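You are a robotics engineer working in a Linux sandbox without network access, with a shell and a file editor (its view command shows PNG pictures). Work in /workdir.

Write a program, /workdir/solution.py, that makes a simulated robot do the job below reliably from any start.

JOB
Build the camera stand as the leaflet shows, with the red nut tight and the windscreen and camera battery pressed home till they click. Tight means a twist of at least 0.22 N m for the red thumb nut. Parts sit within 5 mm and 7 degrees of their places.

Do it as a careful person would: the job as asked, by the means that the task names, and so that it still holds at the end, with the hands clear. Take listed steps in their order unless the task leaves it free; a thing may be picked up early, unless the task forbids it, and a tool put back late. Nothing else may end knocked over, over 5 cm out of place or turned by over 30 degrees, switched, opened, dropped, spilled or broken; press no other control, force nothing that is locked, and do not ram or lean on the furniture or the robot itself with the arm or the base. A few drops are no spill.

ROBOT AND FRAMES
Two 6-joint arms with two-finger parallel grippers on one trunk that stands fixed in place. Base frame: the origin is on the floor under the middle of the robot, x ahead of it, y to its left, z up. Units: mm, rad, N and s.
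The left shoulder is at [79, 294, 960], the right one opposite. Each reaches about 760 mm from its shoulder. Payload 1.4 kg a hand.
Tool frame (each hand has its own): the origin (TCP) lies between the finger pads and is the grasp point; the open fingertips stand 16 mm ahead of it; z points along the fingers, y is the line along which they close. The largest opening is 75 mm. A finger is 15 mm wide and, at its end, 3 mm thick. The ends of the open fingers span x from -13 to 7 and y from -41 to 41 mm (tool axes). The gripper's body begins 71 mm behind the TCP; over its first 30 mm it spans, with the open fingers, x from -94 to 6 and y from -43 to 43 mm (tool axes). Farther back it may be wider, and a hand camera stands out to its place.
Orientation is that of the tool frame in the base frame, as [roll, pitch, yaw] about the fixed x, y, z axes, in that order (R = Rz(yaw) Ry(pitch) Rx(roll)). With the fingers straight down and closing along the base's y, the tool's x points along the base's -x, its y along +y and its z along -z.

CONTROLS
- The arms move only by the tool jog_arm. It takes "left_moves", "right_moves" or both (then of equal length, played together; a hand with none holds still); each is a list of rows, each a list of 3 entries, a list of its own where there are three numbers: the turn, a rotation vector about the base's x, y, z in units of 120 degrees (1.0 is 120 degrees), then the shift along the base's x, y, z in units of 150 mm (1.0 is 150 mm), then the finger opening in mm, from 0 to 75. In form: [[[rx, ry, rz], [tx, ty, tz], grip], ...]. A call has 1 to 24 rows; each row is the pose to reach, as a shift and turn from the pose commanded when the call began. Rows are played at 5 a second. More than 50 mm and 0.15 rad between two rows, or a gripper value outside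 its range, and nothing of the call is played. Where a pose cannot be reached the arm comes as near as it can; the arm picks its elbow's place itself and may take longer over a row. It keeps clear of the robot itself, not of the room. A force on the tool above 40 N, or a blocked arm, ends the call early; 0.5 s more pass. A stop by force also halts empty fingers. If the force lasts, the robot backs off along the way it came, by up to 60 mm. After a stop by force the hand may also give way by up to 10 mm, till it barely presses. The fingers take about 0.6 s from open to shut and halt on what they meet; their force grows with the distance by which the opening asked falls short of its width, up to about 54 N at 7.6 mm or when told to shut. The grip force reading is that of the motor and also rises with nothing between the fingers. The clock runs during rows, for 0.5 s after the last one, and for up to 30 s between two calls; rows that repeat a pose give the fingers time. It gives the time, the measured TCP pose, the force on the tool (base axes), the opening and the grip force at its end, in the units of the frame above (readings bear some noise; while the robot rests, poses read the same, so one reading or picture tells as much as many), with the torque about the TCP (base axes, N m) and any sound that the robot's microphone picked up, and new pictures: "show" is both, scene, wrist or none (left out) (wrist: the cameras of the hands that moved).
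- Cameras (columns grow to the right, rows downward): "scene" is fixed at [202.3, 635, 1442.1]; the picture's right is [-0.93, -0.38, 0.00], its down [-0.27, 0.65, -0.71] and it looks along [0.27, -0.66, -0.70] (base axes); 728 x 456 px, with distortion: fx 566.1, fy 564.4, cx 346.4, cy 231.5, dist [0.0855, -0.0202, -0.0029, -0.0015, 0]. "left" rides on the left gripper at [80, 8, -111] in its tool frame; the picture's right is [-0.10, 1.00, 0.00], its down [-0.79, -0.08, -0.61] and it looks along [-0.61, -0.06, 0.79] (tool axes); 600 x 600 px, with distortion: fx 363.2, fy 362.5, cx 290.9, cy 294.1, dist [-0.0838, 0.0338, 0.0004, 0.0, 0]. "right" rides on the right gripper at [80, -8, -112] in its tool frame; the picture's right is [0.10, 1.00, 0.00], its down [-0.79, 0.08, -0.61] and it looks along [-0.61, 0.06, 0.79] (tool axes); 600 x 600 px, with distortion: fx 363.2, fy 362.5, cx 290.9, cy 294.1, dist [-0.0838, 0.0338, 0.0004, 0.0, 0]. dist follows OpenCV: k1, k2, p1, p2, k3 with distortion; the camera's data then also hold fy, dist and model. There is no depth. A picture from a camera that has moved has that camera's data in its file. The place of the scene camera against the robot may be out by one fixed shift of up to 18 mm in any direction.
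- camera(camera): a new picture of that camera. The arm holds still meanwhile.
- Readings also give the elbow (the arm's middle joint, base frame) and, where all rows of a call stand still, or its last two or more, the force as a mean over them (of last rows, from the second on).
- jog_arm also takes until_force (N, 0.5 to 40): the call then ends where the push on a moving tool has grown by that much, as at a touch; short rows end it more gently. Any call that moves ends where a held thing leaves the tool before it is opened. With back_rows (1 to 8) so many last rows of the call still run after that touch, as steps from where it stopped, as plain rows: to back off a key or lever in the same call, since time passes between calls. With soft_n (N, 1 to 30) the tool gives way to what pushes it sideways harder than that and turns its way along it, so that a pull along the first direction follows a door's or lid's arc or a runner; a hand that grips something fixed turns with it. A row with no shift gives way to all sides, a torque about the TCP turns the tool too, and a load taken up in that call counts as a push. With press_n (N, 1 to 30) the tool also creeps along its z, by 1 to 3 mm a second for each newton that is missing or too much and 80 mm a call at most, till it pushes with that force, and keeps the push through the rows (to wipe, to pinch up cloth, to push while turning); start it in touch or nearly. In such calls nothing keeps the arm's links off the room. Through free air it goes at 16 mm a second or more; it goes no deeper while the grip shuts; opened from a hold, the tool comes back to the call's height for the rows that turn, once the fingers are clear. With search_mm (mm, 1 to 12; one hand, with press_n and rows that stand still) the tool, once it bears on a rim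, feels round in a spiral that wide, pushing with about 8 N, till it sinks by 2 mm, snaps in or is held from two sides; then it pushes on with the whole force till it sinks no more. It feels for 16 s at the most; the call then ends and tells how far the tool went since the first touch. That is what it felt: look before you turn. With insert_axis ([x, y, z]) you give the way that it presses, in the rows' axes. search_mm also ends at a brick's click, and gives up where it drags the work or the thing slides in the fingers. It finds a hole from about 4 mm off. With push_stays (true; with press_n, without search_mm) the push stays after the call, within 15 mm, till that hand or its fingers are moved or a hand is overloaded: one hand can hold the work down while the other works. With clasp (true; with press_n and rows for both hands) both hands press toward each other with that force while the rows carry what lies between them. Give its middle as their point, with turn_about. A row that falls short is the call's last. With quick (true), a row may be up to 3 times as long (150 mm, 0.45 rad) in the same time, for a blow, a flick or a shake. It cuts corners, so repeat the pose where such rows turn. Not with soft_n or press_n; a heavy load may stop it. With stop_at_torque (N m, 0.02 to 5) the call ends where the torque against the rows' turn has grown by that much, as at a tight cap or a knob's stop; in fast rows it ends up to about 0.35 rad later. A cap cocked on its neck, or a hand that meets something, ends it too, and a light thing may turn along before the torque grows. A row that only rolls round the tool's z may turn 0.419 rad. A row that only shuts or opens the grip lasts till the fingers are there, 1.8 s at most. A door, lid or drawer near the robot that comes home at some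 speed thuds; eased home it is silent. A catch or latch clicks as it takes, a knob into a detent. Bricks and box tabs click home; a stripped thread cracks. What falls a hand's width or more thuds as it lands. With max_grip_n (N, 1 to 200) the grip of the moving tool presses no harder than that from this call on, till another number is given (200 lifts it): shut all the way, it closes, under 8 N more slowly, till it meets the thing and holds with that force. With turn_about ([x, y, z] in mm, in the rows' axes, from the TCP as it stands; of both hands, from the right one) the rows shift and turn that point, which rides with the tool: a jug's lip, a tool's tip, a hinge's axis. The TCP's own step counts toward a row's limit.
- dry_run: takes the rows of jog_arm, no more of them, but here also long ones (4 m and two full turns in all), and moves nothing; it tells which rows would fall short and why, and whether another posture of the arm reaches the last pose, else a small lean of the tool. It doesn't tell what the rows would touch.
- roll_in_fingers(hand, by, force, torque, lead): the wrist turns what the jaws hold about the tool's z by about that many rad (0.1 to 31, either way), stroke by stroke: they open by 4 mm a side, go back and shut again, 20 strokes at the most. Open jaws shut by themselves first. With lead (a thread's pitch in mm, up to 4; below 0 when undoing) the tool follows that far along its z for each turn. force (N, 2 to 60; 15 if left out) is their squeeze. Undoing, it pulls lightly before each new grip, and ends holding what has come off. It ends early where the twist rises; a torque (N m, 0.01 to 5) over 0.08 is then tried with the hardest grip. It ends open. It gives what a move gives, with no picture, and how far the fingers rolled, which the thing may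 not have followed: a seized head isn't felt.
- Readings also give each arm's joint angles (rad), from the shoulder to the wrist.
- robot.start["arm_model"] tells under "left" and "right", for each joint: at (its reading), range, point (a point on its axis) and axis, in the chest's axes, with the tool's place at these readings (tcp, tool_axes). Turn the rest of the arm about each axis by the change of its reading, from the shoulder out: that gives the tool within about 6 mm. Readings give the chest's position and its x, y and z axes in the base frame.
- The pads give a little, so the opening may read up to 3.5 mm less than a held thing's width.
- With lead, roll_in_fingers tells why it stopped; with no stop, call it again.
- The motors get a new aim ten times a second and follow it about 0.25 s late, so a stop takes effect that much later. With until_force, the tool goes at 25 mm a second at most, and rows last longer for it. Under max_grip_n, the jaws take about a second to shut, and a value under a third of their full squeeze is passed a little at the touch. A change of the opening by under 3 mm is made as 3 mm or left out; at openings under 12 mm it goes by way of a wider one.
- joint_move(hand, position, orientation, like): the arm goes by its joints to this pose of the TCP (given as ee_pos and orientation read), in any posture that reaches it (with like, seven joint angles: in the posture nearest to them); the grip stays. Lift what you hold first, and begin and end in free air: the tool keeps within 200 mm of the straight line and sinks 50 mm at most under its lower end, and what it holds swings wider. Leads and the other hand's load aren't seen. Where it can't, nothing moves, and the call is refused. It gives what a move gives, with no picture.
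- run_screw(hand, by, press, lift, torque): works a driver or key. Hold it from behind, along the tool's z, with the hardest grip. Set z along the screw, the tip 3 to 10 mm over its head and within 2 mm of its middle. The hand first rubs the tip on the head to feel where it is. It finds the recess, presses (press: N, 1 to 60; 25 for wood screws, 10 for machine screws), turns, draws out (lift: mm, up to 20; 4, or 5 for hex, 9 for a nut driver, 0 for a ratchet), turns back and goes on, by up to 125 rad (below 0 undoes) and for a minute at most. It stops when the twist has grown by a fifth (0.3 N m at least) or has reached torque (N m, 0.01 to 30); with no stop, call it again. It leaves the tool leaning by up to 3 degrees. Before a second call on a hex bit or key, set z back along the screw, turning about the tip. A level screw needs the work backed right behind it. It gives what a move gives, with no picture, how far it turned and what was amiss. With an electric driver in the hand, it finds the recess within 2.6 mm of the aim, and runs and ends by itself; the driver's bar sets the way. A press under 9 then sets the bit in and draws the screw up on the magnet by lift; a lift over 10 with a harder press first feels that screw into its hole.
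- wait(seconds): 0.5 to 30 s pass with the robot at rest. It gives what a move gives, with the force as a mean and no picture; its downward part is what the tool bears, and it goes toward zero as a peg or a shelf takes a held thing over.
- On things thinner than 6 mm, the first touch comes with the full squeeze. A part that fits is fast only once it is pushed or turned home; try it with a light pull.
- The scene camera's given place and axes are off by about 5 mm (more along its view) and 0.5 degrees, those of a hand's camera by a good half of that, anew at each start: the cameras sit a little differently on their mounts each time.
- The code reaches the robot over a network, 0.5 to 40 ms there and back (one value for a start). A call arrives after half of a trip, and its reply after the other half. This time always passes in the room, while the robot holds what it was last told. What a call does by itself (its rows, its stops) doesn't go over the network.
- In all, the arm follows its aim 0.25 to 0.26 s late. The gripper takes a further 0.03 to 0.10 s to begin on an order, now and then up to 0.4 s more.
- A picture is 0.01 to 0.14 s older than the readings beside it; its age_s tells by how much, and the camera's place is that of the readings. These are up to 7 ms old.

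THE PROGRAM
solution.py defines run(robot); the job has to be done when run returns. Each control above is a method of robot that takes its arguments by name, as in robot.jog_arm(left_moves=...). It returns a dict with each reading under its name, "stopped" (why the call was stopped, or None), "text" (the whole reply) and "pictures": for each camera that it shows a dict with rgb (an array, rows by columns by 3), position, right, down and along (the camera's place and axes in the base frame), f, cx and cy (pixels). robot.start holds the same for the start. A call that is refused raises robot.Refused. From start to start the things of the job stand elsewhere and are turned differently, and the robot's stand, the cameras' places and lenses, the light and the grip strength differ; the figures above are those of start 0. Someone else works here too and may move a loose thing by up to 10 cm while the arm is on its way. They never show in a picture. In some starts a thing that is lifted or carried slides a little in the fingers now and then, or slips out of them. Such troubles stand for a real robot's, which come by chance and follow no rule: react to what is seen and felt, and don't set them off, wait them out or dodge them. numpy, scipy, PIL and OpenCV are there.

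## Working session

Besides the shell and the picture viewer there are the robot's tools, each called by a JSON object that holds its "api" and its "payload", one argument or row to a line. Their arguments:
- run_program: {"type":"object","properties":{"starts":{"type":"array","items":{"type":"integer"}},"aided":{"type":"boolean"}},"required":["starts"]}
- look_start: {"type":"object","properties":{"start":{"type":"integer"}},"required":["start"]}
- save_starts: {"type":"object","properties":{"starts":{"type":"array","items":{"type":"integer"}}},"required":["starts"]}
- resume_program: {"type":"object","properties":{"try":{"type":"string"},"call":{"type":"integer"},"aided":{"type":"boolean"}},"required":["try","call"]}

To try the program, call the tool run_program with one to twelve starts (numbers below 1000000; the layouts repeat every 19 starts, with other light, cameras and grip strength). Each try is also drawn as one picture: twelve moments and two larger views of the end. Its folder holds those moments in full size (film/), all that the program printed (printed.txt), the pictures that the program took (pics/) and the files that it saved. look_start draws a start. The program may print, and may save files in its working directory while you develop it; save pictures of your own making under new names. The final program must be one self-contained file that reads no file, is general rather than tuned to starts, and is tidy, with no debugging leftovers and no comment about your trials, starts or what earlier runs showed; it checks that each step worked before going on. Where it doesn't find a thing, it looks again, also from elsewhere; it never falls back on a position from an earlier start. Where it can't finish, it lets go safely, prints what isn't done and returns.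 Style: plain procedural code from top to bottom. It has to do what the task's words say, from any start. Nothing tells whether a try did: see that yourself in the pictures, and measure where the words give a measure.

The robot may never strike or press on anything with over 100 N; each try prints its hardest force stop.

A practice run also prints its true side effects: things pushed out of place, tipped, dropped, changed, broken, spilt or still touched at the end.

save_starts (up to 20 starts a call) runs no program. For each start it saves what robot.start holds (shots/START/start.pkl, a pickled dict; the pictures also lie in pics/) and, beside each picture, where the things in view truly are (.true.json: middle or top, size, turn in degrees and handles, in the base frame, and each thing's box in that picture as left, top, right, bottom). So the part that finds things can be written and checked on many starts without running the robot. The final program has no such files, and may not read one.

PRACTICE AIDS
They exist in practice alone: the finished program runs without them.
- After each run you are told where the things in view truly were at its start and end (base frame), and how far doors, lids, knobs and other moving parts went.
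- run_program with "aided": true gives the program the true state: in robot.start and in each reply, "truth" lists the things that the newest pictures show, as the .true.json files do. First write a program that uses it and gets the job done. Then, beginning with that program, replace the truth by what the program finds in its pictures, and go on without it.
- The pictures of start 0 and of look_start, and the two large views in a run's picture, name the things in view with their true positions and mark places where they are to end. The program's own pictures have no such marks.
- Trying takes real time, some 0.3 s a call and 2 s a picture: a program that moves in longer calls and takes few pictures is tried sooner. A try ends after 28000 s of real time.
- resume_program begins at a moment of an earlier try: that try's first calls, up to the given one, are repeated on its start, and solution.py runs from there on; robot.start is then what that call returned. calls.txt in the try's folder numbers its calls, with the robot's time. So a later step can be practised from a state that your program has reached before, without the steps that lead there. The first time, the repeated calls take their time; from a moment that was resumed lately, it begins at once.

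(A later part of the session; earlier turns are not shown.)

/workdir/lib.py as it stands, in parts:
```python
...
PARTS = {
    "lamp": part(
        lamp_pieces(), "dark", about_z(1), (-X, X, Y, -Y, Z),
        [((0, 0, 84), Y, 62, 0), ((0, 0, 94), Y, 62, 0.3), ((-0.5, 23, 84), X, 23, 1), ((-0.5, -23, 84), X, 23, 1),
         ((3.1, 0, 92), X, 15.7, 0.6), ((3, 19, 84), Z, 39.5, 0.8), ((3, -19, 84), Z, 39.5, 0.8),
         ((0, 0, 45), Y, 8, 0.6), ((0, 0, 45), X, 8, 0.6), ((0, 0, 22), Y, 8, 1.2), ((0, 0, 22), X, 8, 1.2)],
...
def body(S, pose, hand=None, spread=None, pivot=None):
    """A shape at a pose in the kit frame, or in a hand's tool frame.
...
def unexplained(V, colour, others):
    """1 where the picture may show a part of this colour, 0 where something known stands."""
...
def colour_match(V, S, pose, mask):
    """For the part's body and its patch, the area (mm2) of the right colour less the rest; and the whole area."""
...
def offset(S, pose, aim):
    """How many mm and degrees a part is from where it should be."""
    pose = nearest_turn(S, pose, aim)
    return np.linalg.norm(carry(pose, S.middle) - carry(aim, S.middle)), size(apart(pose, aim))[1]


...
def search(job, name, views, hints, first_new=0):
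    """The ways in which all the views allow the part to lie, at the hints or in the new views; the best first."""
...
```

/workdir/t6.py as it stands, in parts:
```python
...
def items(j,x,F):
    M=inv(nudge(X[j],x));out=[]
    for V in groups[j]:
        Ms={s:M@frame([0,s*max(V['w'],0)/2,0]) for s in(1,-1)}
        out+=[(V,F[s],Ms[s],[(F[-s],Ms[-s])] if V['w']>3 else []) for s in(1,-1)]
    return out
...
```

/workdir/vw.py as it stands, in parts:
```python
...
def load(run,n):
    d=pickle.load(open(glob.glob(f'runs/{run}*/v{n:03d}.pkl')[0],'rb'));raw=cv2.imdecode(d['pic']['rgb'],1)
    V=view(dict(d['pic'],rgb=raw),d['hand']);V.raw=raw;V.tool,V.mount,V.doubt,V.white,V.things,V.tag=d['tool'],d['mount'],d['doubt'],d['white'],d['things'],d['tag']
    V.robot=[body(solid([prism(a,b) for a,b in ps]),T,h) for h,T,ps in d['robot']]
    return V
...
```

{"api": "run_program", "payload": {
  "starts": [154,155,156,157,158,159,160,161,162,163,164,165]
}}

```text
start 154: the program ran to its end; ended at 957 s after 401 calls; force stops 0; side effects: none; picture: runs/050_start154/film.png
truly, at the start (base frame, mm): silver post middle [603.0, 275.0, 839.0], turned -90.0 degrees; blue camera arm middle [578.0, 376.0, 755.0], turned -173.0 degrees; black camera middle [363.0, -56.0, 774.0], turned -101.0 degrees; small lamp middle [635.0, -12.0, 757.0], turned -26.0 degrees; white diffuser middle [528.0, -155.0, 770.0], turned -90.0 degrees; silver microphone middle [618.0, -170.0, 789.0], turned -90.0 degrees; red thumb nut middle [357.0, 239.0, 756.0], turned -43.0 degrees; yellow camera battery middle [498.0, -289.0, 746.0], turned 54.0 degrees; orange windscreen middle [364.0, 110.0, 759.0], turned 1.0 degrees; stand plate middle [498.0, 100.0,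 767.0], turned -90.0 degrees; grey kit board middle [508.0, 100.0, 755.0], turned -90.0 degrees
truly, at the end (base frame, mm): silver post middle [559.0, 100.0, 847.0], turned -90.0 degrees; blue camera arm middle [513.0, 100.0, 923.0], turned -90.0 degrees; black camera middle [477.0, 100.0, 933.0], turned -89.0 degrees; small lamp middle [559.0, 176.0, 805.0], turned -89.0 degrees; white diffuser middle [553.0, 176.0, 845.0], turned -89.0 degrees; silver microphone middle [560.0, 24.0, 797.0], turned -60.0 degrees; red thumb nut middle [557.0, 100.0, 939.0], turned -29.0 degrees; yellow camera battery middle [477.0, 100.0, 959.0], turned 91.0 degrees; orange windscreen middle [560.0, 24.0, 836.0], turned 75.0 degrees
The camera stand is built.

start 155: the program ran to its end; ended at 1066 s after 437 calls; force stops 0; side effects: none; picture: runs/050_start155/film.png
truly, at the start (base frame, mm): silver post middle [553.0, 275.0, 839.0], turned -90.0 degrees; blue camera arm middle [398.0, 380.0, 755.0], turned 92.0 degrees; black camera middle [392.0, -80.0, 775.0], turned 61.0 degrees; small lamp middle [569.0, 120.0, 757.0], turned 150.0 degrees; white diffuser middle [478.0, -155.0, 770.0], turned -90.0 degrees; silver microphone middle [568.0, -170.0, 789.0], turned -90.0 degrees; red thumb nut middle [427.0, 247.0, 756.0], turned 136.0 degrees; yellow camera battery middle [562.0, -276.0, 746.0], turned 118.0 degrees; orange windscreen middle [293.0, 59.0, 759.0], turned -147.0 degrees; stand plate middle [448.0, 100.0, 767.0], turned -90.0 degrees; grey kit board middle [458.0, 100.0, 755.0], turned -90.0 degrees
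truly, at the end (base frame, mm): silver post middle [509.0, 100.0, 847.0], turned -90.0 degrees; blue camera arm middle [463.0, 100.0, 923.0], turned -90.0 degrees; black camera middle [427.0, 101.0, 933.0], turned -90.0 degrees; small lamp middle [509.0, 176.0, 805.0], turned -89.0 degrees; white diffuser middle [503.0, 176.0, 845.0], turned -89.0 degrees; silver microphone middle [510.0, 24.0, 797.0], turned -86.0 degrees; red thumb nut middle [507.0, 100.0, 939.0], turned 59.0 degrees; yellow camera battery middle [427.0, 100.0, 959.0], turned -91.0 degrees; orange windscreen middle [510.0, 24.0, 836.0], turned 104.0 degrees; stand plate middle [448.0, 100.0, 767.0], turned -90.0 degrees
The camera stand is built.

start 156: the program ran to its end; ended at 982 s after 409 calls; force stops 0; side effects: none; picture: runs/050_start156/film.png
truly, at the start (base frame, mm): silver post middle [553.0, 225.0, 839.0], turned -90.0 degrees; blue camera arm middle [476.0, 265.0, 755.0], turned -12.0 degrees; black camera middle [305.0, 123.0, 774.0], turned 52.0 degrees; small lamp middle [570.0, -60.0, 757.0], turned 79.0 degrees; white diffuser middle [478.0, -205.0, 770.0], turned -90.0 degrees; silver microphone middle [568.0, -220.0, 789.0], turned -90.0 degrees; red thumb nut middle [298.0, 224.0, 756.0], turned -122.0 degrees; yellow camera battery middle [376.0, -258.0, 751.0], turned 32.0 degrees; orange windscreen middle [326.0, -70.0, 759.0], turned -60.0 degrees; stand plate middle [448.0, 50.0, 767.0], turned -90.0 degrees; grey kit board middle [458.0, 50.0, 755.0], turned -90.0 degrees
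truly, at the end (base frame, mm): silver post middle [509.0, 50.0, 847.0], turned -90.0 degrees; blue camera arm middle [463.0, 50.0, 923.0], turned -90.0 degrees; black camera middle [427.0, 50.0, 933.0], turned -90.0 degrees; small lamp middle [510.0, 126.0, 805.0], turned -92.0 degrees; white diffuser middle [503.0, 126.0, 845.0], turned -92.0 degrees; silver microphone middle [510.0, -26.0, 797.0], turned -72.0 degrees; red thumb nut middle [507.0, 50.0, 939.0], turned -138.0 degrees; yellow camera battery middle [427.0, 50.0, 959.0], turned 90.0 degrees; orange windscreen middle [510.0, -26.0, 836.0], turned 47.0 degrees
The camera stand is built.

start 157: the program ran to its end; ended at 950 s after 394 calls; force stops 0; side effects: none; picture: runs/050_start157/film.png
truly, at the start (base frame, mm): silver post middle [603.0, 125.0, 839.0], turned -90.0 degrees; blue camera arm middle [553.0, 254.0, 755.0], turned 141.0 degrees; black camera middle [441.0, -211.0, 775.0], turned -26.0 degrees; small lamp middle [603.0, -230.0, 797.0], turned -90.0 degrees; white diffuser middle [528.0, -305.0, 770.0], turned -90.0 degrees; silver microphone middle [618.0, -320.0, 789.0], turned -90.0 degrees; red thumb nut middle [373.0, -107.0, 756.0], turned -105.0 degrees; yellow camera battery middle [464.0, -341.0, 751.0], turned 153.0 degrees; orange windscreen middle [354.0, -227.0, 759.0], turned -57.0 degrees; stand plate middle [498.0, -50.0, 767.0], turned -90.0 degrees; grey kit board middle [508.0, -50.0, 755.0], turned -90.0 degrees
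truly, at the end (base frame, mm): silver post middle [559.0, -50.0, 847.0], turned -90.0 degrees; blue camera arm middle [513.0, -49.0, 923.0], turned -91.0 degrees; black camera middle [477.0, -49.0, 933.0], turned -91.0 degrees; small lamp middle [559.0, 26.0, 805.0], turned -90.0 degrees; white diffuser middle [553.0, 26.0, 845.0], turned -91.0 degrees; silver microphone middle [560.0, -126.0, 797.0], turned -45.0 degrees; red thumb nut middle [557.0, -50.0, 939.0], turned 178.0 degrees; yellow camera battery middle [477.0, -49.0, 959.0], turned -91.0 degrees; orange windscreen middle [560.0, -126.0, 836.0], turned -179.0 degrees
mount: the arm is not where it was
mount: the battery is not where it was
The camera stand is built.

start 158: the program ran to its end; ended at 923 s after 379 calls; force stops 0; side effects: none; picture: runs/050_start158/film.png
truly, at the start (base frame, mm): silver post middle [553.0, 275.0, 839.0], turned -90.0 degrees; blue camera arm middle [408.0, 429.0, 754.0], turned -172.0 degrees; black camera middle [291.0, 38.0, 774.0], turned -161.0 degrees; small lamp middle [594.0, 152.0, 757.0], turned -13.0 degrees; white diffuser middle [478.0, -155.0, 770.0], turned -90.0 degrees; silver microphone middle [568.0, -170.0, 789.0], turned -90.0 degrees; red thumb nut middle [300.0, 191.0, 756.0], turned -31.0 degrees; yellow camera battery middle [369.0, -220.0, 749.0], turned 46.0 degrees; orange windscreen middle [299.0, 104.0, 759.0], turned 86.0 degrees; stand plate middle [448.0, 100.0, 767.0], turned -90.0 degrees; grey kit board middle [458.0, 100.0, 755.0], turned -90.0 degrees
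truly, at the end (base frame, mm): silver post middle [509.0, 100.0, 847.0], turned -90.0 degrees; blue camera arm middle [463.0, 100.0, 923.0], turned -89.0 degrees; black camera middle [427.0, 99.0, 933.0], turned -90.0 degrees; small lamp middle [509.0, 176.0, 805.0], turned -89.0 degrees; white diffuser middle [503.0, 176.0, 845.0], turned -89.0 degrees; silver microphone middle [510.0, 24.0, 797.0], turned -85.0 degrees; red thumb nut middle [507.0, 100.0, 939.0], turned -41.0 degrees; yellow camera battery middle [427.0, 99.0, 959.0], turned 89.0 degrees; orange windscreen middle [510.0, 24.0, 836.0], turned 45.0 degrees; stand plate middle [448.0, 100.0, 767.0], turned -90.0 degrees
The camera stand is built.

start 159: the program ran to its end; ended at 958 s after 396 calls; force stops 0; side effects: none; picture: runs/050_start159/film.png
truly, at the start (base frame, mm): silver post middle [553.0, 275.0, 839.0], turned -90.0 degrees; blue camera arm middle [421.0, 281.0, 755.0], turned -123.0 degrees; black camera middle [318.0, 63.0, 774.0], turned -115.0 degrees; small lamp middle [581.0, -29.0, 757.0], turned 49.0 degrees; white diffuser middle [478.0, -155.0, 770.0], turned -90.0 degrees; silver microphone middle [568.0, -170.0, 789.0], turned -90.0 degrees; red thumb nut middle [289.0, 131.0, 756.0], turned -81.0 degrees; yellow camera battery middle [420.0, -141.0, 751.0], turned 24.0 degrees; orange windscreen middle [323.0, -2.0, 759.0], turned 106.0 degrees; stand plate middle [448.0, 100.0, 767.0], turned -90.0 degrees; grey kit board middle [458.0, 100.0, 755.0], turned -90.0 degrees
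truly, at the end (base frame, mm): silver post middle [509.0, 100.0, 847.0], turned -90.0 degrees; blue camera arm middle [463.0, 100.0, 923.0], turned -90.0 degrees; black camera middle [427.0, 101.0, 933.0], turned -90.0 degrees; small lamp middle [510.0, 176.0, 805.0], turned -90.0 degrees; white diffuser middle [503.0, 176.0, 845.0], turned -90.0 degrees; silver microphone middle [510.0, 24.0, 797.0], turned -74.0 degrees; red thumb nut middle [507.0, 100.0, 939.0], turned -68.0 degrees; yellow camera battery middle [427.0, 101.0, 959.0], turned 91.0 degrees; orange windscreen middle [510.0, 24.0, 836.0], turned 135.0 degrees; stand plate middle [448.0, 100.0, 767.0], turned -90.0 degrees
mount: the battery is not where it was
The camera stand is built.

start 160: the program ran to its end; ended at 1057 s after 433 calls; force stops 0; side effects: none; picture: runs/050_start160/film.png
truly, at the start (base frame, mm): silver post middle [603.0, 325.0, 839.0], turned -90.0 degrees; blue camera arm middle [598.0, 416.0, 755.0], turned 115.0 degrees; black camera middle [459.0, -27.0, 774.0], turned -115.0 degrees; small lamp middle [694.0, 71.0, 773.0], turned -180.0 degrees; white diffuser middle [528.0, -105.0, 770.0], turned -90.0 degrees; silver microphone middle [618.0, -120.0, 789.0], turned -90.0 degrees; red thumb nut middle [370.0, -3.0, 756.0], turned 158.0 degrees; yellow camera battery middle [379.0, -154.0, 751.0], turned 95.0 degrees; orange windscreen middle [350.0, 61.0, 759.0], turned -171.0 degrees; stand plate middle [498.0, 150.0, 767.0], turned -90.0 degrees; grey kit board middle [508.0, 150.0, 755.0], turned -90.0 degrees
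truly, at the end (base frame, mm): silver post middle [559.0, 150.0, 847.0], turned -90.0 degrees; blue camera arm middle [513.0, 150.0, 923.0], turned -91.0 degrees; black camera middle [477.0, 150.0, 933.0], turned -91.0 degrees; small lamp middle [559.0, 226.0, 805.0], turned -89.0 degrees; white diffuser middle [553.0, 226.0, 845.0], turned -90.0 degrees; silver microphone middle [560.0, 74.0, 797.0], turned -88.0 degrees; red thumb nut middle [557.0, 150.0, 939.0], turned 117.0 degrees; yellow camera battery middle [477.0, 150.0, 959.0], turned -91.0 degrees; orange windscreen middle [560.0, 74.0, 836.0], turned 109.0 degrees; stand plate middle [498.0, 150.0, 767.0], turned -90.0 degrees; grey kit board middle [508.0, 150.0, 755.0], turned -90.0 degrees
mount: the diffuser does not show in the left hand
The camera stand is built.

start 161: the program ran to its end; ended at 1099 s after 430 calls; force stops 0; side effects: none; picture: runs/050_start161/film.png
truly, at the start (base frame, mm): silver post middle [553.0, 325.0, 839.0], turned -90.0 degrees; blue camera arm middle [458.0, 424.0, 755.0], turned -87.0 degrees; black camera middle [308.0, -7.0, 774.0], turned -172.0 degrees; small lamp middle [591.0, 236.0, 757.0], turned 168.0 degrees; white diffuser middle [478.0, -105.0, 770.0], turned -90.0 degrees; silver microphone middle [568.0, -120.0, 789.0], turned -90.0 degrees; red thumb nut middle [278.0, 290.0, 751.0], turned -15.0 degrees; yellow camera battery middle [616.0, -120.0, 751.0], turned -18.0 degrees; orange windscreen middle [410.0, 292.0, 759.0], turned 68.0 degrees; stand plate middle [448.0, 150.0, 767.0], turned -90.0 degrees; grey kit board middle [458.0, 150.0, 755.0], turned -90.0 degrees
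truly, at the end (base frame, mm): silver post middle [509.0, 150.0, 847.0], turned -90.0 degrees; blue camera arm middle [463.0, 150.0, 923.0], turned -90.0 degrees; black camera middle [427.0, 150.0, 933.0], turned -90.0 degrees; small lamp middle [509.0, 226.0, 805.0], turned -90.0 degrees; white diffuser middle [502.0, 226.0, 845.0], turned -90.0 degrees; red thumb nut middle [507.0, 150.0, 939.0], turned -41.0 degrees; yellow camera battery middle [427.0, 150.0, 959.0], turned 89.0 degrees; orange windscreen middle [510.0, 74.0, 836.0], turned 103.0 degrees; stand plate middle [448.0, 150.0, 767.0], turned -90.0 degrees; grey kit board middle [458.0, 150.0, 755.0], turned -90.0 degrees
The camera stand is built.

start 162: the program ran to its end; ended at 995 s after 408 calls; force stops 1, the hardest at 43 N; side effects: none; picture: runs/050_start162/film.png
truly, at the start (base frame, mm): silver post middle [603.0, 175.0, 839.0], turned -90.0 degrees; blue camera arm middle [545.0, 308.0, 755.0], turned 39.0 degrees; black camera middle [355.0, 22.0, 774.0], turned -31.0 degrees; small lamp middle [629.0, -94.0, 757.0], turned -28.0 degrees; white diffuser middle [528.0, -255.0, 770.0], turned -90.0 degrees; silver microphone middle [618.0, -270.0, 789.0], turned -90.0 degrees; red thumb nut middle [455.0, 154.0, 756.0], turned -32.0 degrees; yellow camera battery middle [557.0, -272.0, 751.0], turned -179.0 degrees; orange windscreen middle [343.0, -166.0, 759.0], turned 153.0 degrees
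truly, at the end (base frame, mm): silver post middle [559.0, 0.0, 847.0], turned -90.0 degrees; blue camera arm middle [512.0, 0.0, 923.0], turned -91.0 degrees; black camera middle [477.0, 1.0, 933.0], turned -90.0 degrees; small lamp middle [559.0, 76.0, 805.0], turned -91.0 degrees; white diffuser middle [553.0, 76.0, 845.0], turned -91.0 degrees; silver microphone middle [560.0, -76.0, 797.0], turned -86.0 degrees; red thumb nut middle [557.0, 0.0, 939.0], turned -3.0 degrees; yellow camera battery middle [477.0, 1.0, 960.0], turned -91.0 degrees; orange windscreen middle [560.0, -76.0, 836.0], turned 169.0 degrees
mount: the right arm was stopped: stopped in row 5 (right hand): the force on the tool passed its limit at 43 N (the readings are from after the stop); the commanded pose is now the measured one
The camera stand is built.

start 163: the program ran to its end; ended at 1045 s after 426 calls; force stops 0; side effects: none; picture: runs/050_start163/film.png
truly, at the start (base frame, mm): silver post middle [553.0, 225.0, 839.0], turned -90.0 degrees; blue camera arm middle [559.0, 321.0, 755.0], turned 32.0 degrees; black camera middle [358.0, -115.0, 776.0], turned -90.0 degrees; small lamp middle [596.0, -117.0, 757.0], turned 179.0 degrees; white diffuser middle [478.0, -205.0, 770.0], turned -90.0 degrees; silver microphone middle [568.0, -220.0, 789.0], turned -90.0 degrees; red thumb nut middle [497.0, 200.0, 756.0], turned 76.0 degrees; yellow camera battery middle [429.0, -294.0, 746.0], turned -158.0 degrees; orange windscreen middle [276.0, 48.0, 757.0], turned -135.0 degrees
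truly, at the end (base frame, mm): silver post middle [509.0, 50.0, 847.0], turned -90.0 degrees; blue camera arm middle [463.0, 50.0, 923.0], turned -90.0 degrees; black camera middle [427.0, 50.0, 933.0], turned -90.0 degrees; small lamp middle [510.0, 126.0, 805.0], turned -90.0 degrees; white diffuser middle [503.0, 126.0, 845.0], turned -90.0 degrees; silver microphone middle [510.0, -26.0, 797.0], turned -46.0 degrees; red thumb nut middle [508.0, 50.0, 939.0], turned 64.0 degrees; yellow camera battery middle [427.0, 50.0, 959.0], turned -90.0 degrees; orange windscreen middle [510.0, -26.0, 836.0], turned 45.0 degrees
The camera stand is built.

start 164: the program ran to its end; ended at 987 s after 396 calls; force stops 0; side effects: none; picture: runs/050_start164/film.png
truly, at the start (base frame, mm): silver post middle [503.0, 225.0, 839.0], turned -90.0 degrees; blue camera arm middle [398.0, 335.0, 755.0], turned 9.0 degrees; black camera middle [246.0, -10.0, 774.0], turned -141.0 degrees; small lamp middle [508.0, -55.0, 776.0], turned -30.0 degrees; white diffuser middle [428.0, -205.0, 770.0], turned -90.0 degrees; silver microphone middle [518.0, -220.0, 789.0], turned -90.0 degrees; red thumb nut middle [279.0, 202.0, 756.0], turned 75.0 degrees; yellow camera battery middle [263.0, -133.0, 751.0], turned -70.0 degrees; orange windscreen middle [226.0, -71.0, 757.0], turned -137.0 degrees; stand plate middle [398.0, 50.0, 767.0], turned -90.0 degrees; grey kit board middle [408.0, 50.0, 755.0], turned -90.0 degrees; stand leaflet middle [698.0, 11.0, 873.0], turned -88.0 degrees
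truly, at the end (base frame, mm): silver post middle [459.0, 50.0, 847.0], turned -90.0 degrees; blue camera arm middle [413.0, 51.0, 923.0], turned -90.0 degrees; black camera middle [377.0, 52.0, 933.0], turned -90.0 degrees; small lamp middle [459.0, 126.0, 805.0], turned -92.0 degrees; white diffuser middle [453.0, 126.0, 845.0], turned -92.0 degrees; silver microphone middle [460.0, -26.0, 797.0], turned -66.0 degrees; red thumb nut middle [457.0, 51.0, 939.0], turned 26.0 degrees; yellow camera battery middle [377.0, 52.0, 959.0], turned -91.0 degrees; orange windscreen middle [460.0, -26.0, 836.0], turned 131.0 degrees
mount: the arm slipped out of the left hand
mount: the nut is not where it was
The camera stand is built.

start 165: the program ran to its end; ended at 892 s after 374 calls; force stops 0; side effects: none; picture: runs/050_start165/film.png
truly, at the start (base frame, mm): silver post middle [603.0, 125.0, 839.0], turned -90.0 degrees; blue camera arm middle [464.0, 147.0, 755.0], turned -103.0 degrees; black camera middle [354.0, -7.0, 774.0], turned -121.0 degrees; small lamp middle [567.0, -206.0, 756.0], turned -175.0 degrees; white diffuser middle [528.0, -305.0, 770.0], turned -90.0 degrees; silver microphone middle [618.0, -320.0, 789.0], turned -90.0 degrees; red thumb nut middle [330.0, -142.0, 754.0], turned 84.0 degrees; yellow camera battery middle [448.0, -375.0, 748.0], turned 73.0 degrees; orange windscreen middle [468.0, -191.0, 759.0], turned -13.0 degrees
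truly, at the end (base frame, mm): silver post middle [559.0, -50.0, 847.0], turned -90.0 degrees; blue camera arm middle [513.0, -50.0, 923.0], turned -90.0 degrees; black camera middle [477.0, -49.0, 933.0], turned -90.0 degrees; small lamp middle [559.0, 26.0, 805.0], turned -90.0 degrees; white diffuser middle [553.0, 26.0, 845.0], turned -90.0 degrees; silver microphone middle [560.0, -126.0, 797.0], turned -85.0 degrees; red thumb nut middle [557.0, -49.0, 939.0], turned -22.0 degrees; yellow camera battery middle [477.0, -49.0, 959.0], turned 90.0 degrees; orange windscreen middle [560.0, -126.0, 836.0], turned 178.0 degrees
The camera stand is built.
```

```bash
cd /workdir; ls runs/050_start162 runs/050_start162/film; ls runs/050_start162/pics | wc -l; head -5 runs/050_start162/calls.txt | cut -c1-250; grep -n -iE "stop|limit" runs/050_start162/calls.txt | cut -c1-260; cat runs/050_start162/printed.txt | cut -c1-200 | head
```

```text
runs/050_start162:
calls.txt
film
film.png
pics
printed.txt
solution.py

runs/050_start162/film:
00_0s.png
01_33s.png
02_97s.png
03_131s.png
04_172s.png
05_221s.png
06_311s.png
07_389s.png
08_495s.png
09_617s.png
10_856s.png
11_995s.png
242
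1 9.7 s jog_arm
2 14.5 s jog_arm
3 14.5 s camera
4 20.5 s jog_arm
5 20.5 s camera
mount: the right arm was stopped: stopped in row 5 (right hand): the force on the tool passed its limit at 43 N (the readings are from after the stop); the commanded pose is now the measured one
The camera stand is built.
```

```bash
cd /workdir && ls runs/050_start162/pics | grep png | tr '\n' ' ' | sed 's/.png//g' | cut -c1-2200; echo; ls runs/049_start143 | head -3; grep -E "STATE" runs/049_start143/log.txt; grep -lE "passed its limit" runs/0[2-4]*/log.txt | head -20; grep -hE -B3 "passed its limit" runs/0[34]*/log.txt | grep -v TROUBLE | cut -c1-200 | head -30
```

```text
000_left 000_right 000_scene 004_left 007_left 009_left 014_right 017_right 019_right 022_right 027_right 033_right 037_right 041_left 052_left 059_left 060_right 062_left 063_right 069_left 070_right 073_left 074_right 078_right 085_right 089_right 090_left 094_right 095_left 098_right 099_left 104_right 105_left 109_right 110_left 114_right 120_right 124_right 125_left 128_right 129_left 142_right 143_left 146_right 147_left 151_right 154_right 159_right 163_right 164_left 168_right 169_left 173_right 174_left 179_right 180_left 183_right 184_left 187_right 200_right 203_left 208_left 213_left 214_right 218_left 219_right 231_left 232_right 235_left 236_right 241_left 247_left 249_left 252_right 259_right 263_right 264_left 267_right 268_left 275_right 276_left 279_right 280_left 284_left 289_left 292_left 293_right 297_left 298_right 301_left 302_right 306_left 307_right 310_right 324_right 336_right 349_right 361_right 375_right 378_right 383_right 386_right 387_left 389_right 390_left 395_right 396_left 399_right 400_left 404_right 413_right 416_right 418_right 420_right 426_right 430_right 431_left 433_right 434_left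 453_right 454_left 

calls.txt
film
film.png
[17 48s] STATE lamp 17
[63 161s] STATE diffuser 63
[99 226s] STATE microphone 99
[124 269s] STATE windscreen 124
[165 357s] STATE post 165
[201 419s] STATE arm 201
[243 507s] STATE nut 243
[329 819s] STATE camera 329
[355 864s] STATE battery 355
[407 990s] STATE end 407
runs/033_start46/log.txt
runs/041_start88/log.txt
[405 947s] set_down [-130.  -60.    0.]
[408 964s] o111 r kit0.67 (-0.2 2.4 3.4|0.6 0.1 0.1) battery 0.33/54 (0.7 0.1 -0.6|-0.4 -0.5 -0.4)
[409 964s] o112 r kit0.68 (-0.3 0.5 0.3|0.1 0.1 -0.0) battery 0.73/83 (-0.0 -0.1 3.2|0.2 -1.6 0.3)
[411 971s]    > jog_arm right {} F [-5.5, 2.2, 15.1] T [-1.72, -0.94, -0.04] w 24.2 56.9 | ['stops so far: 1, the hardest at 44 N', 'stopped in row 12 (right hand): the force on the tool passed its li
--
[196 787s] o059 r kit0.88 (0.5 -0.7 0.1|-0.1 0.2 0.0) lamp 0.49/100 (1.1 0.1 -4.2|-1.5 -4.3 -0.6)
[196 787s] put_aside lamp
[199 798s]    > jog_arm right {} F [-1.4, -2.6, 9.9] T [0.14, 0.23, 0.03] w 7.2 58.2 | ['stops so far: 1, the hardest at 42 N', 'stopped in row 11 (right hand): the force on the tool passed its limit 
--
[204 802s] put_aside lamp
[205 806s]    > jog_arm right {} F [-4.2, 2.2, 28.4] T [-0.24, 0.27, -0.06] w 7.2 58.5 | ['stops so far: 1, the hardest at 42 N']
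[206 807s]    > jog_arm right {} F [-2.6, -0.7, 6.3] T [-0.11, 0.0, -0.01] w 7.2 58.0 | ['stops so far: 2, the hardest at 42 N', 'stopped in row 6 (right hand): the force on the tool passed its limit 
--
[211 811s] put_aside lamp
[212 814s]    > jog_arm right {} F [-6.6, 2.7, 28.5] T [0.04, 0.41, -0.05] w 7.2 57.9 | ['stops so far: 2, the hardest at 42 N']
[213 816s]    > jog_arm right {} F [-1.9, -2.0, 9.1] T [-0.05, 0.05, 0.02] w 7.2 57.8 | ['stops so far: 3, the hardest at 43 N', 'stopped in row 5 (right hand): the force on the tool passed its limit 
--
[218 820s] put_aside lamp
[219 823s]    > jog_arm right {} F [-7.1, 4.3, 28.6] T [0.12, 0.47, -0.17] w 7.2 58.4 | ['stops so far: 3, the hardest at 43 N']
[220 825s]    > jog_arm right {} F [-3.1, 0.0, 10.9] T [0.06, 0.07, -0.02] w 7.2 58.1 | ['stops so far: 4, the hardest at 44 N', 'stopped in row 4 (right hand): the force on the tool passed its limit 
--
[222 826s]    > jog_arm right {} F [-2.9, -0.8, 8.8] T [0.06, 0.09, -0.01] w 7.2 58.2 | ['stops so far: 4, the hardest at 44 N']
[223 829s]    > jog_arm right {} F [5.2, 9.2, -0.9] T [-0.05, -0.05, 0.04] w 7.2 58.2 | ['stops so far: 4, the hardest at 44 N']
[223 829s] put_aside lamp
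[224 830s]    > jog_arm right {} F [-0.2, 1.1, 1.4] T [0.06, 0.03, -0.03] w 7.2 57.7 | ['stops so far: 5, the hardest at 44 N', 'stopped in row 4 (right hand): the force on the tool passed its limit a
```

```bash
cd /workdir && python - <<'E'
import cv2,numpy as np
ns='399_right 400_left 404_right 413_right 416_right 418_right 420_right 426_right 430_right 431_left 453_right 454_left'.split()
ims=[]
for n in ns:
    im=cv2.resize(cv2.imread(f'runs/050_start162/pics/{n}.png')[::-1,::-1],(320,320),interpolation=cv2.INTER_AREA).copy();cv2.putText(im,n,(3,14),0,.5,(0,255,255),1);ims.append(im)
cv2.imwrite('tmp/m.png',np.vstack([np.hstack(ims[i:i+4]) for i in range(0,12,4)]))
E
sed -n 352,408p runs/050_start162/calls.txt | tr '\n' ';' | sed 's/ s jog_arm//g'
```

```text
352 859.7;353 859.7 s camera;354 859.8 s camera;355 878.8;356 884.3;357 885.0;358 885.0 s camera;359 886.8;360 888.5;361 889.2;362 890.0;363 890.9;364 892.8;365 898.3;366 899.2;367 899.2 s camera;368 903.1;369 903.1 s camera;370 910.2;371 910.3 s camera;372 927.7;373 927.7 s camera;374 929.4;375 931.1;376 932.0;377 933.2;378 935.1;379 935.1 s camera;380 940.8;381 942.7;382 947.5;383 947.6 s camera;384 947.6 s camera;385 950.3;386 950.3 s camera;387 950.4 s camera;388 952.8;389 954.0;390 955.5;391 960.9;392 962.8;393 964.7;394 966.0;395 967.6;396 969.5;397 971.5;398 973.4;399 974.5;400 976.5;401 978.4;402 981.5;403 982.7;404 984.6;405 984.6 s camera;406 984.7 s camera;407 989.6;408 994.8;
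```

View /workdir/tmp/m.png

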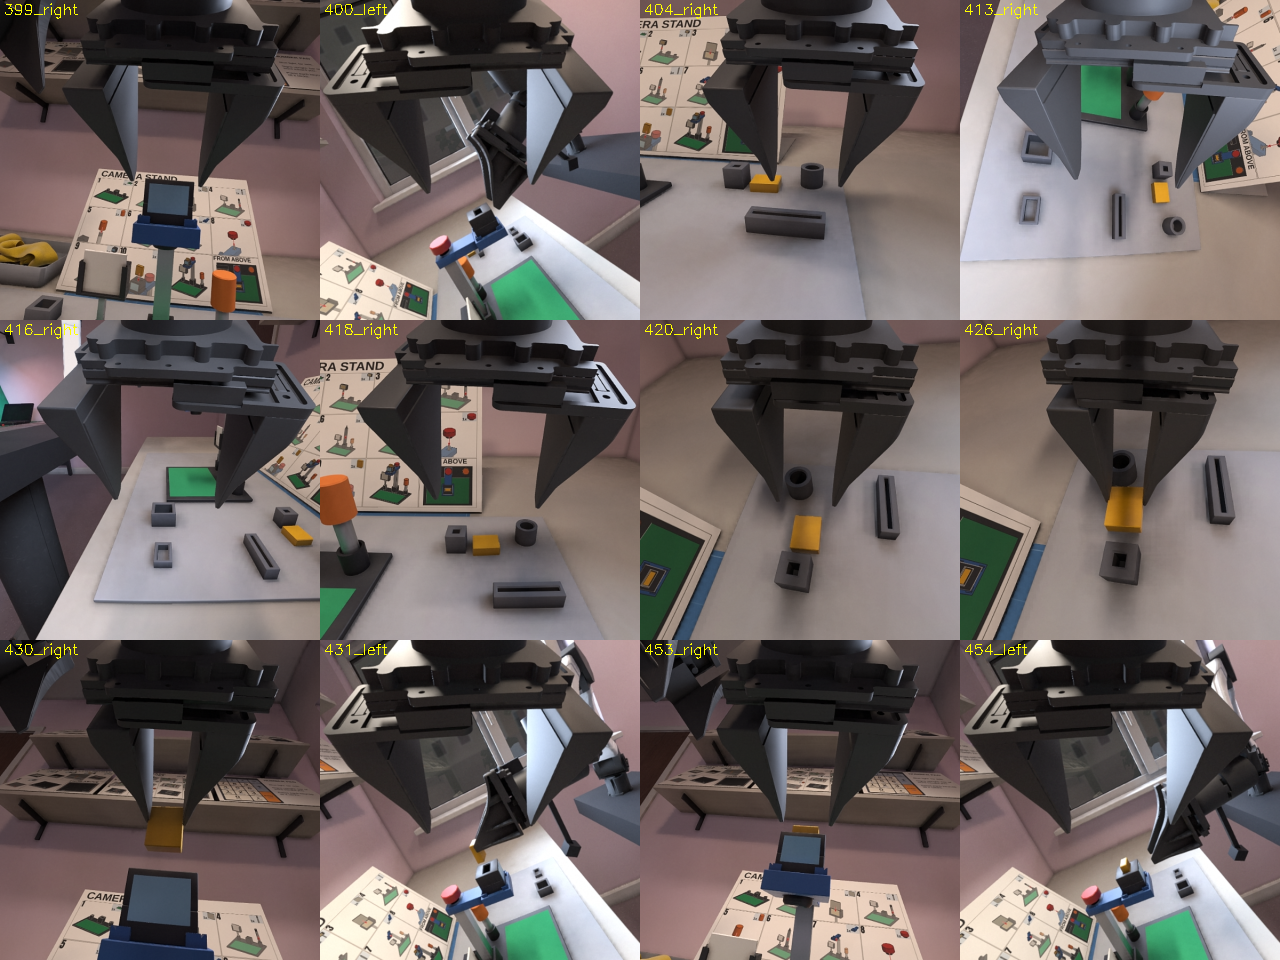

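```bash
cd /workdir && cat > t.py <<'E'
import glob,re,numpy as np
rows=[]
for f in sorted(glob.glob('runs/03[3-9]*/log.txt')+glob.glob('runs/04[679]*/log.txt')):
    L=open(f).read().split('\n')
    for i,l in enumerate(L):
        m=re.search(r'\] *take (\w+)',l)
        if not m: continue
        hand=any('hand_over' in k for k in L[max(0,i-4):i])
        o=next((k for k in L[i+1:i+4] if re.search(r'\] *o\d+ ',k)),None)
        if not o: continue
        a=re.search(m[1]+r' ([\d.]+)/(\d+) \((.*?)\|(.*?)\)',o)
        if a and float(a[1])>0.55 and int(a[2])>25:
            rows.append((np.linalg.norm(np.array(a[3].split(),float)),np.linalg.norm(np.array(a[4].split(),float)),hand,m[1],a[1],f[5:-8]))
for hand in (False,True):
    r=[x for x in rows if x[2]==hand];d=np.array([x[:2] for x in r]);print(hand,len(r),np.percentile(d,[50,90,99,100],axis=0).round(1).T)
    for x in sorted(r,reverse=True)[:6]: print('   %.1f %.1f'%x[:2],*x[3:])
E
python t.py; grep -n "def best_start" -A3 src/j_handling.py | head -2; grep -n "went" src/d_vision.py; cat > t.py <<'E'
import json
for n in ('404','413'):
    print(n,{k:v for k,v in json.load(open(f'runs/050_start162/pics/{n}_right.json')).items() if k in('position','along')})
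E
python t.py; grep -A3 "take battery" runs/049_start143/log.txt | cut -c1-170
```

```text
False 767 [[0.2 1.1 2.1 6.2]
 [0.3 1.8 4.8 6.8]]
   6.2 3.1 camera 0.72 049_start146
   2.4 0.8 nut 0.93 035_start55
   2.2 4.2 battery 0.99 049_start148
   2.2 2.8 nut 0.92 033_start38
   2.1 3.5 battery 0.99 037_start72
   2.1 3.3 nut 0.89 037_start68
True 83 [[0.2 0.8 2.3 2.6]
 [0.2 0.8 2.6 3.3]]
   2.6 0.9 battery 0.71 033_start45
   2.3 2.4 lamp 0.91 035_start58
   1.2 1.6 lamp 0.82 049_start153
   1.2 0.3 lamp 0.87 037_start64
   1.2 0.3 lamp 0.90 049_start146
   1.0 0.7 lamp 0.81 049_start151
31:def best_start(views, b, others, hints):
32-    """Puts a body where its edges fit best, of its own pose, the hints and poses within about twice its spread."""
102:    Each body is told how many of its edge points were in sight, how many were met, and how far it went.
150:        item.went, item.left = x[slot[id(item)]], doubt[slot[id(item)], slot[id(item)]]
404 {'position': [399.2, -280.8, 855.6], 'along': [0.945, 0.0803, -0.3171]}
413 {'position': [435.6, -263.9, 1033.4], 'along': [0.3475, 0.3162, -0.8827]}
[356 881s] take battery right w33.0 slant[0. 0. 0.]0 p[  53.1 -272.9   21.2] tilt29 az4 grasp [15.   6.4 16.5] [-0.9 -0.5  0. ]
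[359 888s] o107 r kit0.87 (0.6 1.5 0.8|-0.0 -0.1 0.2) battery 1.00/85 (0.7 0.0 -0.5|-0.1 -0.2 0.1)
[364 894s] o108 r kit0.90 (-0.1 -0.6 -0.4|-0.2 0.1 -0.1) battery 0.93/88 (0.1 -0.0 -0.2|0.0 -0.0 0.1)
[364 894s] set_down [-138.2   14.3    5.5]
--
[371 920s] take battery right w25.0 slant[0. 0. 0.]0 p[-135.2    9.1   22.2] tilt0 az120 grasp [-16.7   0.   27. ] [1. 0. 0.]
[373 928s] o110 r kit0.95 (1.3 -0.9 1.0|-0.1 -0.1 -0.0) battery 1.00/109 (-0.0 -0.0 0.1|0.1 0.2 0.0)
[378 935s] o111 r kit0.95 (-0.3 -0.8 -0.1|-0.1 0.1 0.0) battery 0.83/89 (-0.1 0.0 0.2|-0.2 -0.1 -0.3)
[378 935s] put_in battery p[-37.6   1.8 223.6] tilt92 az0
```

```bash
cd /workdir && cat > k12.py <<'E'
"""python k12.py RUN... : colour match and shift at the look before a grasp"""
import os; os.environ['OMP_NUM_THREADS']=os.environ['OPENBLAS_NUM_THREADS']='1'
from vw import *
import re
cv2.setNumThreads(1)
rows=[]
for run in sys.argv[2:]:
  for f in sorted(glob.glob(f'runs/{run}*/log.txt')):
    tag=f.split('/')[1];L=open(f).read().split('\n')
    for i,l in enumerate(L):
        m=re.search(r'\] *take (\w+)',l)
        if not m or any('hand_over' in k for k in L[max(0,i-4):i]): continue
        name=m[1];o=next((k for k in L[i+1:i+4] if re.search(r'\] *o\d+ ',k)),None)
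        if not o: continue
        a=re.search(name+r' ([\d.]+)/(\d+) \(',o);n=int(re.search(r' o(\d+) ',o)[1])
        if not a: continue
        try: V=load(tag,n);W=load(tag,n-1)
        except Exception: continue
        S=PARTS[name];T=V.things[name][2];others=[body(PARTS[k],t[2]) for k,t in V.things.items() if k!=name]
        c,p,area=colour_match(V,S,T,unexplained(V,S.colour,others))
        P=np.array(re.search(r' p\[(.*?)\]',l)[1].split(),float)
        G=np.array(re.search(r'grasp \[(.*?)\]',l)[1].split(),float)
        prev=W.things.get(name);sh=offset(S,T,prev[2]) if prev and prev[0] is None else (np.nan,np.nan)
        rows.append((name,float(a[1]),int(a[2]),(c+p)/max(area,1),area,sh[0],sh[1],tag,n))
pickle.dump(rows,open(sys.argv[1],'wb'))
E
(timeout 570 python k12.py tmp/r1.pkl 033 035 037 > tmp/a1.txt 2>&1 &) ; timeout 570 python k12.py tmp/r2.pkl 046 047 049 029 > tmp/a2.txt 2>&1; sleep 3; cat tmp/a1.txt tmp/a2.txt; cat > t.py <<'E'
import pickle,numpy as np
R=pickle.load(open('tmp/r1.pkl','rb'))+pickle.load(open('tmp/r2.pkl','rb'))
for name in 'lamp diffuser microphone windscreen post arm nut camera battery'.split():
    r=[x for x in R if x[0]==name and x[1]>.55 and x[2]>25];a=np.array([x[1:7] for x in r])
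    print(name,len(r),'share',np.percentile(a[:,0],[0,2,50]).round(2),'seen',np.percentile(a[:,1],[0,50]),'match',np.percentile(a[:,2],[0,2,50]).round(2),'area',np.percentile(a[:,3],[0,50]).round(),'shift',np.nanpercentile(a[:,4],[50,98,100]).round(1),'turn',np.nanpercentile(a[:,5],[50,98,100]).round(1))
print()
for x in R:
    if x[1]>.55 and x[2]>25 and (x[1]<.75 or x[5]>6 or x[6]>12 or x[3]<0 and x[0] not in('post','microphone','diffuser')): print(x[0],np.round(x[1:7],2).tolist(),x[7:])
print('bad fits',sorted((x[1],round(float(x[3]),1)) for x in R if not(x[1]>.55 and x[2]>25)))
E
python t.py
```

```text
lamp 94 share [0.81 0.82 0.94] seen [197.  288.5] match [-0.66  0.    0.98] area [   0. 1444.] shift [0.8 2.5 4.9] turn [0.8 4.4 9.9]
diffuser 85 share [0.75 0.77 0.94] seen [ 85. 124.] match [-1.   -0.99 -0.77] area [ 77. 456.] shift [0.6 2.  3.8] turn [ 1.   7.9 11.9]
microphone 84 share [0.79 0.8  0.94] seen [100. 154.] match [-0.72 -0.54  0.  ] area [0. 0.] shift [2.4 2.9 3.1] turn [0.8 5.8 7.5]
windscreen 112 share [0.8  0.85 0.95] seen [103. 139.] match [0.33 0.39 0.82] area [ 837. 1356.] shift [0.9 4.6 5. ] turn [  4.6 179.6 179.6]
post 83 share [0.9  0.9  0.95] seen [228. 242.] match [-0.08 -0.    0.75] area [ 82. 136.] shift [1.  2.5 2.6] turn [0.6 2.2 2.4]
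arm 109 share [0.76 0.78 0.86] seen [341. 512.] match [-0.01  0.05  0.78] area [2400. 5199.] shift [1.1 2.9 3.3] turn [0.7 2.  2.5]
nut 84 share [0.79 0.83 0.9 ] seen [ 42. 106.] match [0.02 0.05 0.74] area [161. 808.] shift [1.8 6.2 6.5] turn [ 2.5 22.6 30. ]
camera 101 share [0.72 0.8  0.96] seen [102. 274.] match [0.4  0.57 0.88] area [ 387. 2157.] shift [2.  3.5 9.2] turn [  1.4 179.9 180. ]
battery 116 share [0.74 0.83 0.99] seen [70. 95.] match [0.33 0.5  0.89] area [466. 996.] shift [1.3 3.4 4.1] turn [ 2.9 14.9 17.5]

windscreen [0.88, 155.0, 0.84, 1398.9, 2.34, 174.64] ('033_start38', 47)
camera [0.94, 291.0, 0.91, 2350.22, 2.63, 179.97] ('033_start38', 101)
windscreen [0.97, 138.0, 0.87, 1371.81, 0.92, 178.64] ('033_start39', 46)
windscreen [1.0, 116.0, 0.79, 1372.16, 0.9, 177.93] ('033_start41', 48)
windscreen [0.92, 136.0, 0.76, 1370.64, 3.59, 176.99] ('033_start41', 81)
camera [0.98, 126.0, 0.97, 2179.18, 2.07, 179.37] ('033_start45', 100)
lamp [0.92, 198.0, -0.66, 2.64, 0.84, 0.28] ('033_start46', 8)
windscreen [0.99, 122.0, 0.82, 1317.76, 0.94, 175.74] ('035_start50', 42)
windscreen [0.91, 144.0, 0.89, 1356.8, 0.38, 179.05] ('035_start51', 49)
windscreen [0.95, 152.0, 0.89, 1277.64, 0.81, 177.16] ('035_start51', 84)
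nut [0.85, 119.0, 0.74, 698.26, 3.33, 23.63] ('035_start51', 118)
windscreen [0.94, 143.0, 0.86, 1349.87, 0.92, 179.38] ('035_start53', 44)
windscreen [0.93, 139.0, 0.58, 1348.33, 2.01, 178.77] ('035_start54', 46)
windscreen [0.94, 139.0, 0.6, 952.49, 0.63, 178.93] ('035_start56', 44)
windscreen [0.86, 155.0, 0.86, 1400.57, 2.16, 174.96] ('035_start57', 46)
camera [0.98, 274.0, 0.84, 2352.98, 2.13, 178.88] ('035_start57', 102)
battery [0.92, 92.0, 0.95, 1009.37, 2.81, 14.2] ('035_start57', 126)
battery [0.99, 70.0, 0.62, 466.43, 4.09, 16.32] ('035_start57', 165)
battery [1.0, 109.0, 0.9, 986.53, 0.96, 17.48] ('035_start57', 204)
windscreen [0.95, 137.0, 0.86, 1369.08, 1.01, 178.68] ('035_start58', 46)
arm [0.85, 538.0, -0.01, 5305.36, 0.63, 0.49] ('035_start58', 70)
windscreen [0.99, 137.0, 0.92, 1375.46, 1.21, 177.36] ('035_start59', 44)
windscreen [0.93, 140.0, 0.85, 1361.83, 0.38, 179.63] ('035_start60', 44)
windscreen [1.0, 116.0, 0.79, 1397.47, 0.75, 179.06] ('037_start63', 44)
camera [0.98, 180.0, 0.96, 2176.19, 3.34, 179.1] ('037_start64', 93)
windscreen [0.93, 138.0, 0.76, 1357.28, 1.56, 179.57] ('037_start65', 44)
windscreen [0.99, 138.0, 0.39, 1126.3, 1.15, 179.06] ('037_start66', 51)
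nut [0.92, 117.0, 0.74, 803.23, 4.58, 22.09] ('037_start70', 79)
windscreen [0.94, 140.0, 0.82, 1360.58, 0.42, 179.53] ('037_start71', 42)
camera [0.91, 262.0, 0.8, 1983.25, 1.65, 179.83] ('037_start71', 97)
windscreen [0.94, 140.0, 0.78, 1360.6, 0.55, 179.02] ('037_start72', 46)
windscreen [0.93, 138.0, 0.72, 1391.12, 2.51, 176.95] ('037_start73', 44)
windscreen [0.97, 155.0, 0.81, 1413.82, 1.81, 175.08] ('046_start114', 48)
camera [0.92, 274.0, 0.93, 2350.94, 1.98, 179.6] ('046_start114', 104)
windscreen [0.96, 141.0, 0.85, 1355.54, 0.23, 179.08] ('046_start115', 47)
nut [0.94, 105.0, 0.69, 808.61, 6.23, 1.61] ('046_start116', 84)
windscreen [0.91, 139.0, 0.88, 1363.18, 0.7, 178.62] ('046_start117', 46)
nut [0.94, 111.0, 0.72, 807.73, 6.17, 2.53] ('046_start121', 76)
windscreen [0.99, 137.0, 0.74, 1335.33, 1.48, 177.31] ('046_start122', 46)
windscreen [0.95, 154.0, 0.84, 1359.42, 0.62, 179.18] ('046_start124', 44)
windscreen [1.0, 116.0, 0.84, 1330.46, 1.46, 173.23] ('047_start126', 54)
windscreen [0.94, 139.0, 0.72, 1327.49, 2.06, 177.92] ('047_start127', 44)
nut [0.95, 124.0, 0.82, 697.18, 2.18, 17.39] ('047_start127', 83)
camera [0.87, 268.0, 0.7, 1453.63, 1.83, 178.61] ('047_start129', 103)
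windscreen [0.86, 155.0, 0.76, 1420.15, 2.85, 175.87] ('047_start133', 44)
camera [0.91, 291.0, 0.86, 2316.2, 2.83, 179.75] ('047_start133', 96)
battery [0.74, 92.0, 0.87, 1037.82, 1.86, 10.95] ('047_start134', 105)
windscreen [0.99, 136.0, 0.38, 1138.53, 1.4, 178.84] ('049_start142', 42)
windscreen [0.96, 142.0, 0.82, 1289.5, 1.07, 178.33] ('049_start146', 44)
camera [0.72, 246.0, 0.63, 2483.38, 9.22, 7.42] ('049_start146', 95)
camera [0.9, 262.0, 0.86, 2157.16, 1.93, 179.63] ('049_start146', 105)
battery [0.94, 109.0, 0.91, 1016.43, 2.94, 12.46] ('049_start146', 121)
windscreen [0.96, 140.0, 0.87, 1366.22, 0.27, 179.15] ('049_start147', 46)
windscreen [0.99, 139.0, 0.81, 1335.04, 0.31, 177.08] ('049_start149', 48)
windscreen [0.97, 137.0, 0.52, 1015.36, 1.31, 179.03] ('049_start151', 44)
camera [0.98, 274.0, 0.9, 2331.08, 1.43, 179.94] ('049_start152', 105)
windscreen [0.95, 138.0, 0.84, 1365.95, 0.83, 178.14] ('049_start153', 42)
battery [1.0, 109.0, 0.94, 1023.57, 1.45, 14.64] ('049_start153', 103)
windscreen [0.96, 140.0, 0.83, 949.04, 4.76, 176.57] ('029_start24', 43)
windscreen [0.98, 136.0, 0.33, 1182.55, 1.59, 179.12] ('029_start28', 47)
windscreen [0.97, 147.0, 0.88, 1352.2, 1.26, 179.61] ('029_start30', 44)
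windscreen [1.0, 122.0, 0.84, 1319.45, 0.96, 176.13] ('029_start31', 61)
windscreen [0.91, 140.0, 0.78, 1338.14, 0.6, 178.53] ('029_start32', 47)
nut [0.9, 110.0, 0.75, 973.97, 5.94, 30.05] ('029_start32', 81)
nut [0.88, 106.0, 0.77, 773.65, 6.54, 0.31] ('029_start32', 88)
windscreen [0.92, 140.0, 0.87, 1356.21, 0.75, 179.27] ('029_start34', 42)
windscreen [0.99, 140.0, 0.63, 1038.67, 0.76, 178.35] ('029_start36', 99)
windscreen [0.99, 139.0, 0.55, 969.94, 1.21, 179.09] ('029_start37', 52)
bad fits [(0.0, -1.0), (0.07, -1.0), (0.13, -1.0), (0.16, -1.0), (0.18, -1.0), (0.18, -0.7), (0.19, -1.0), (0.39, 0.0), (0.4, -1.0), (0.43, -0.8), (0.43, -0.1)]
```

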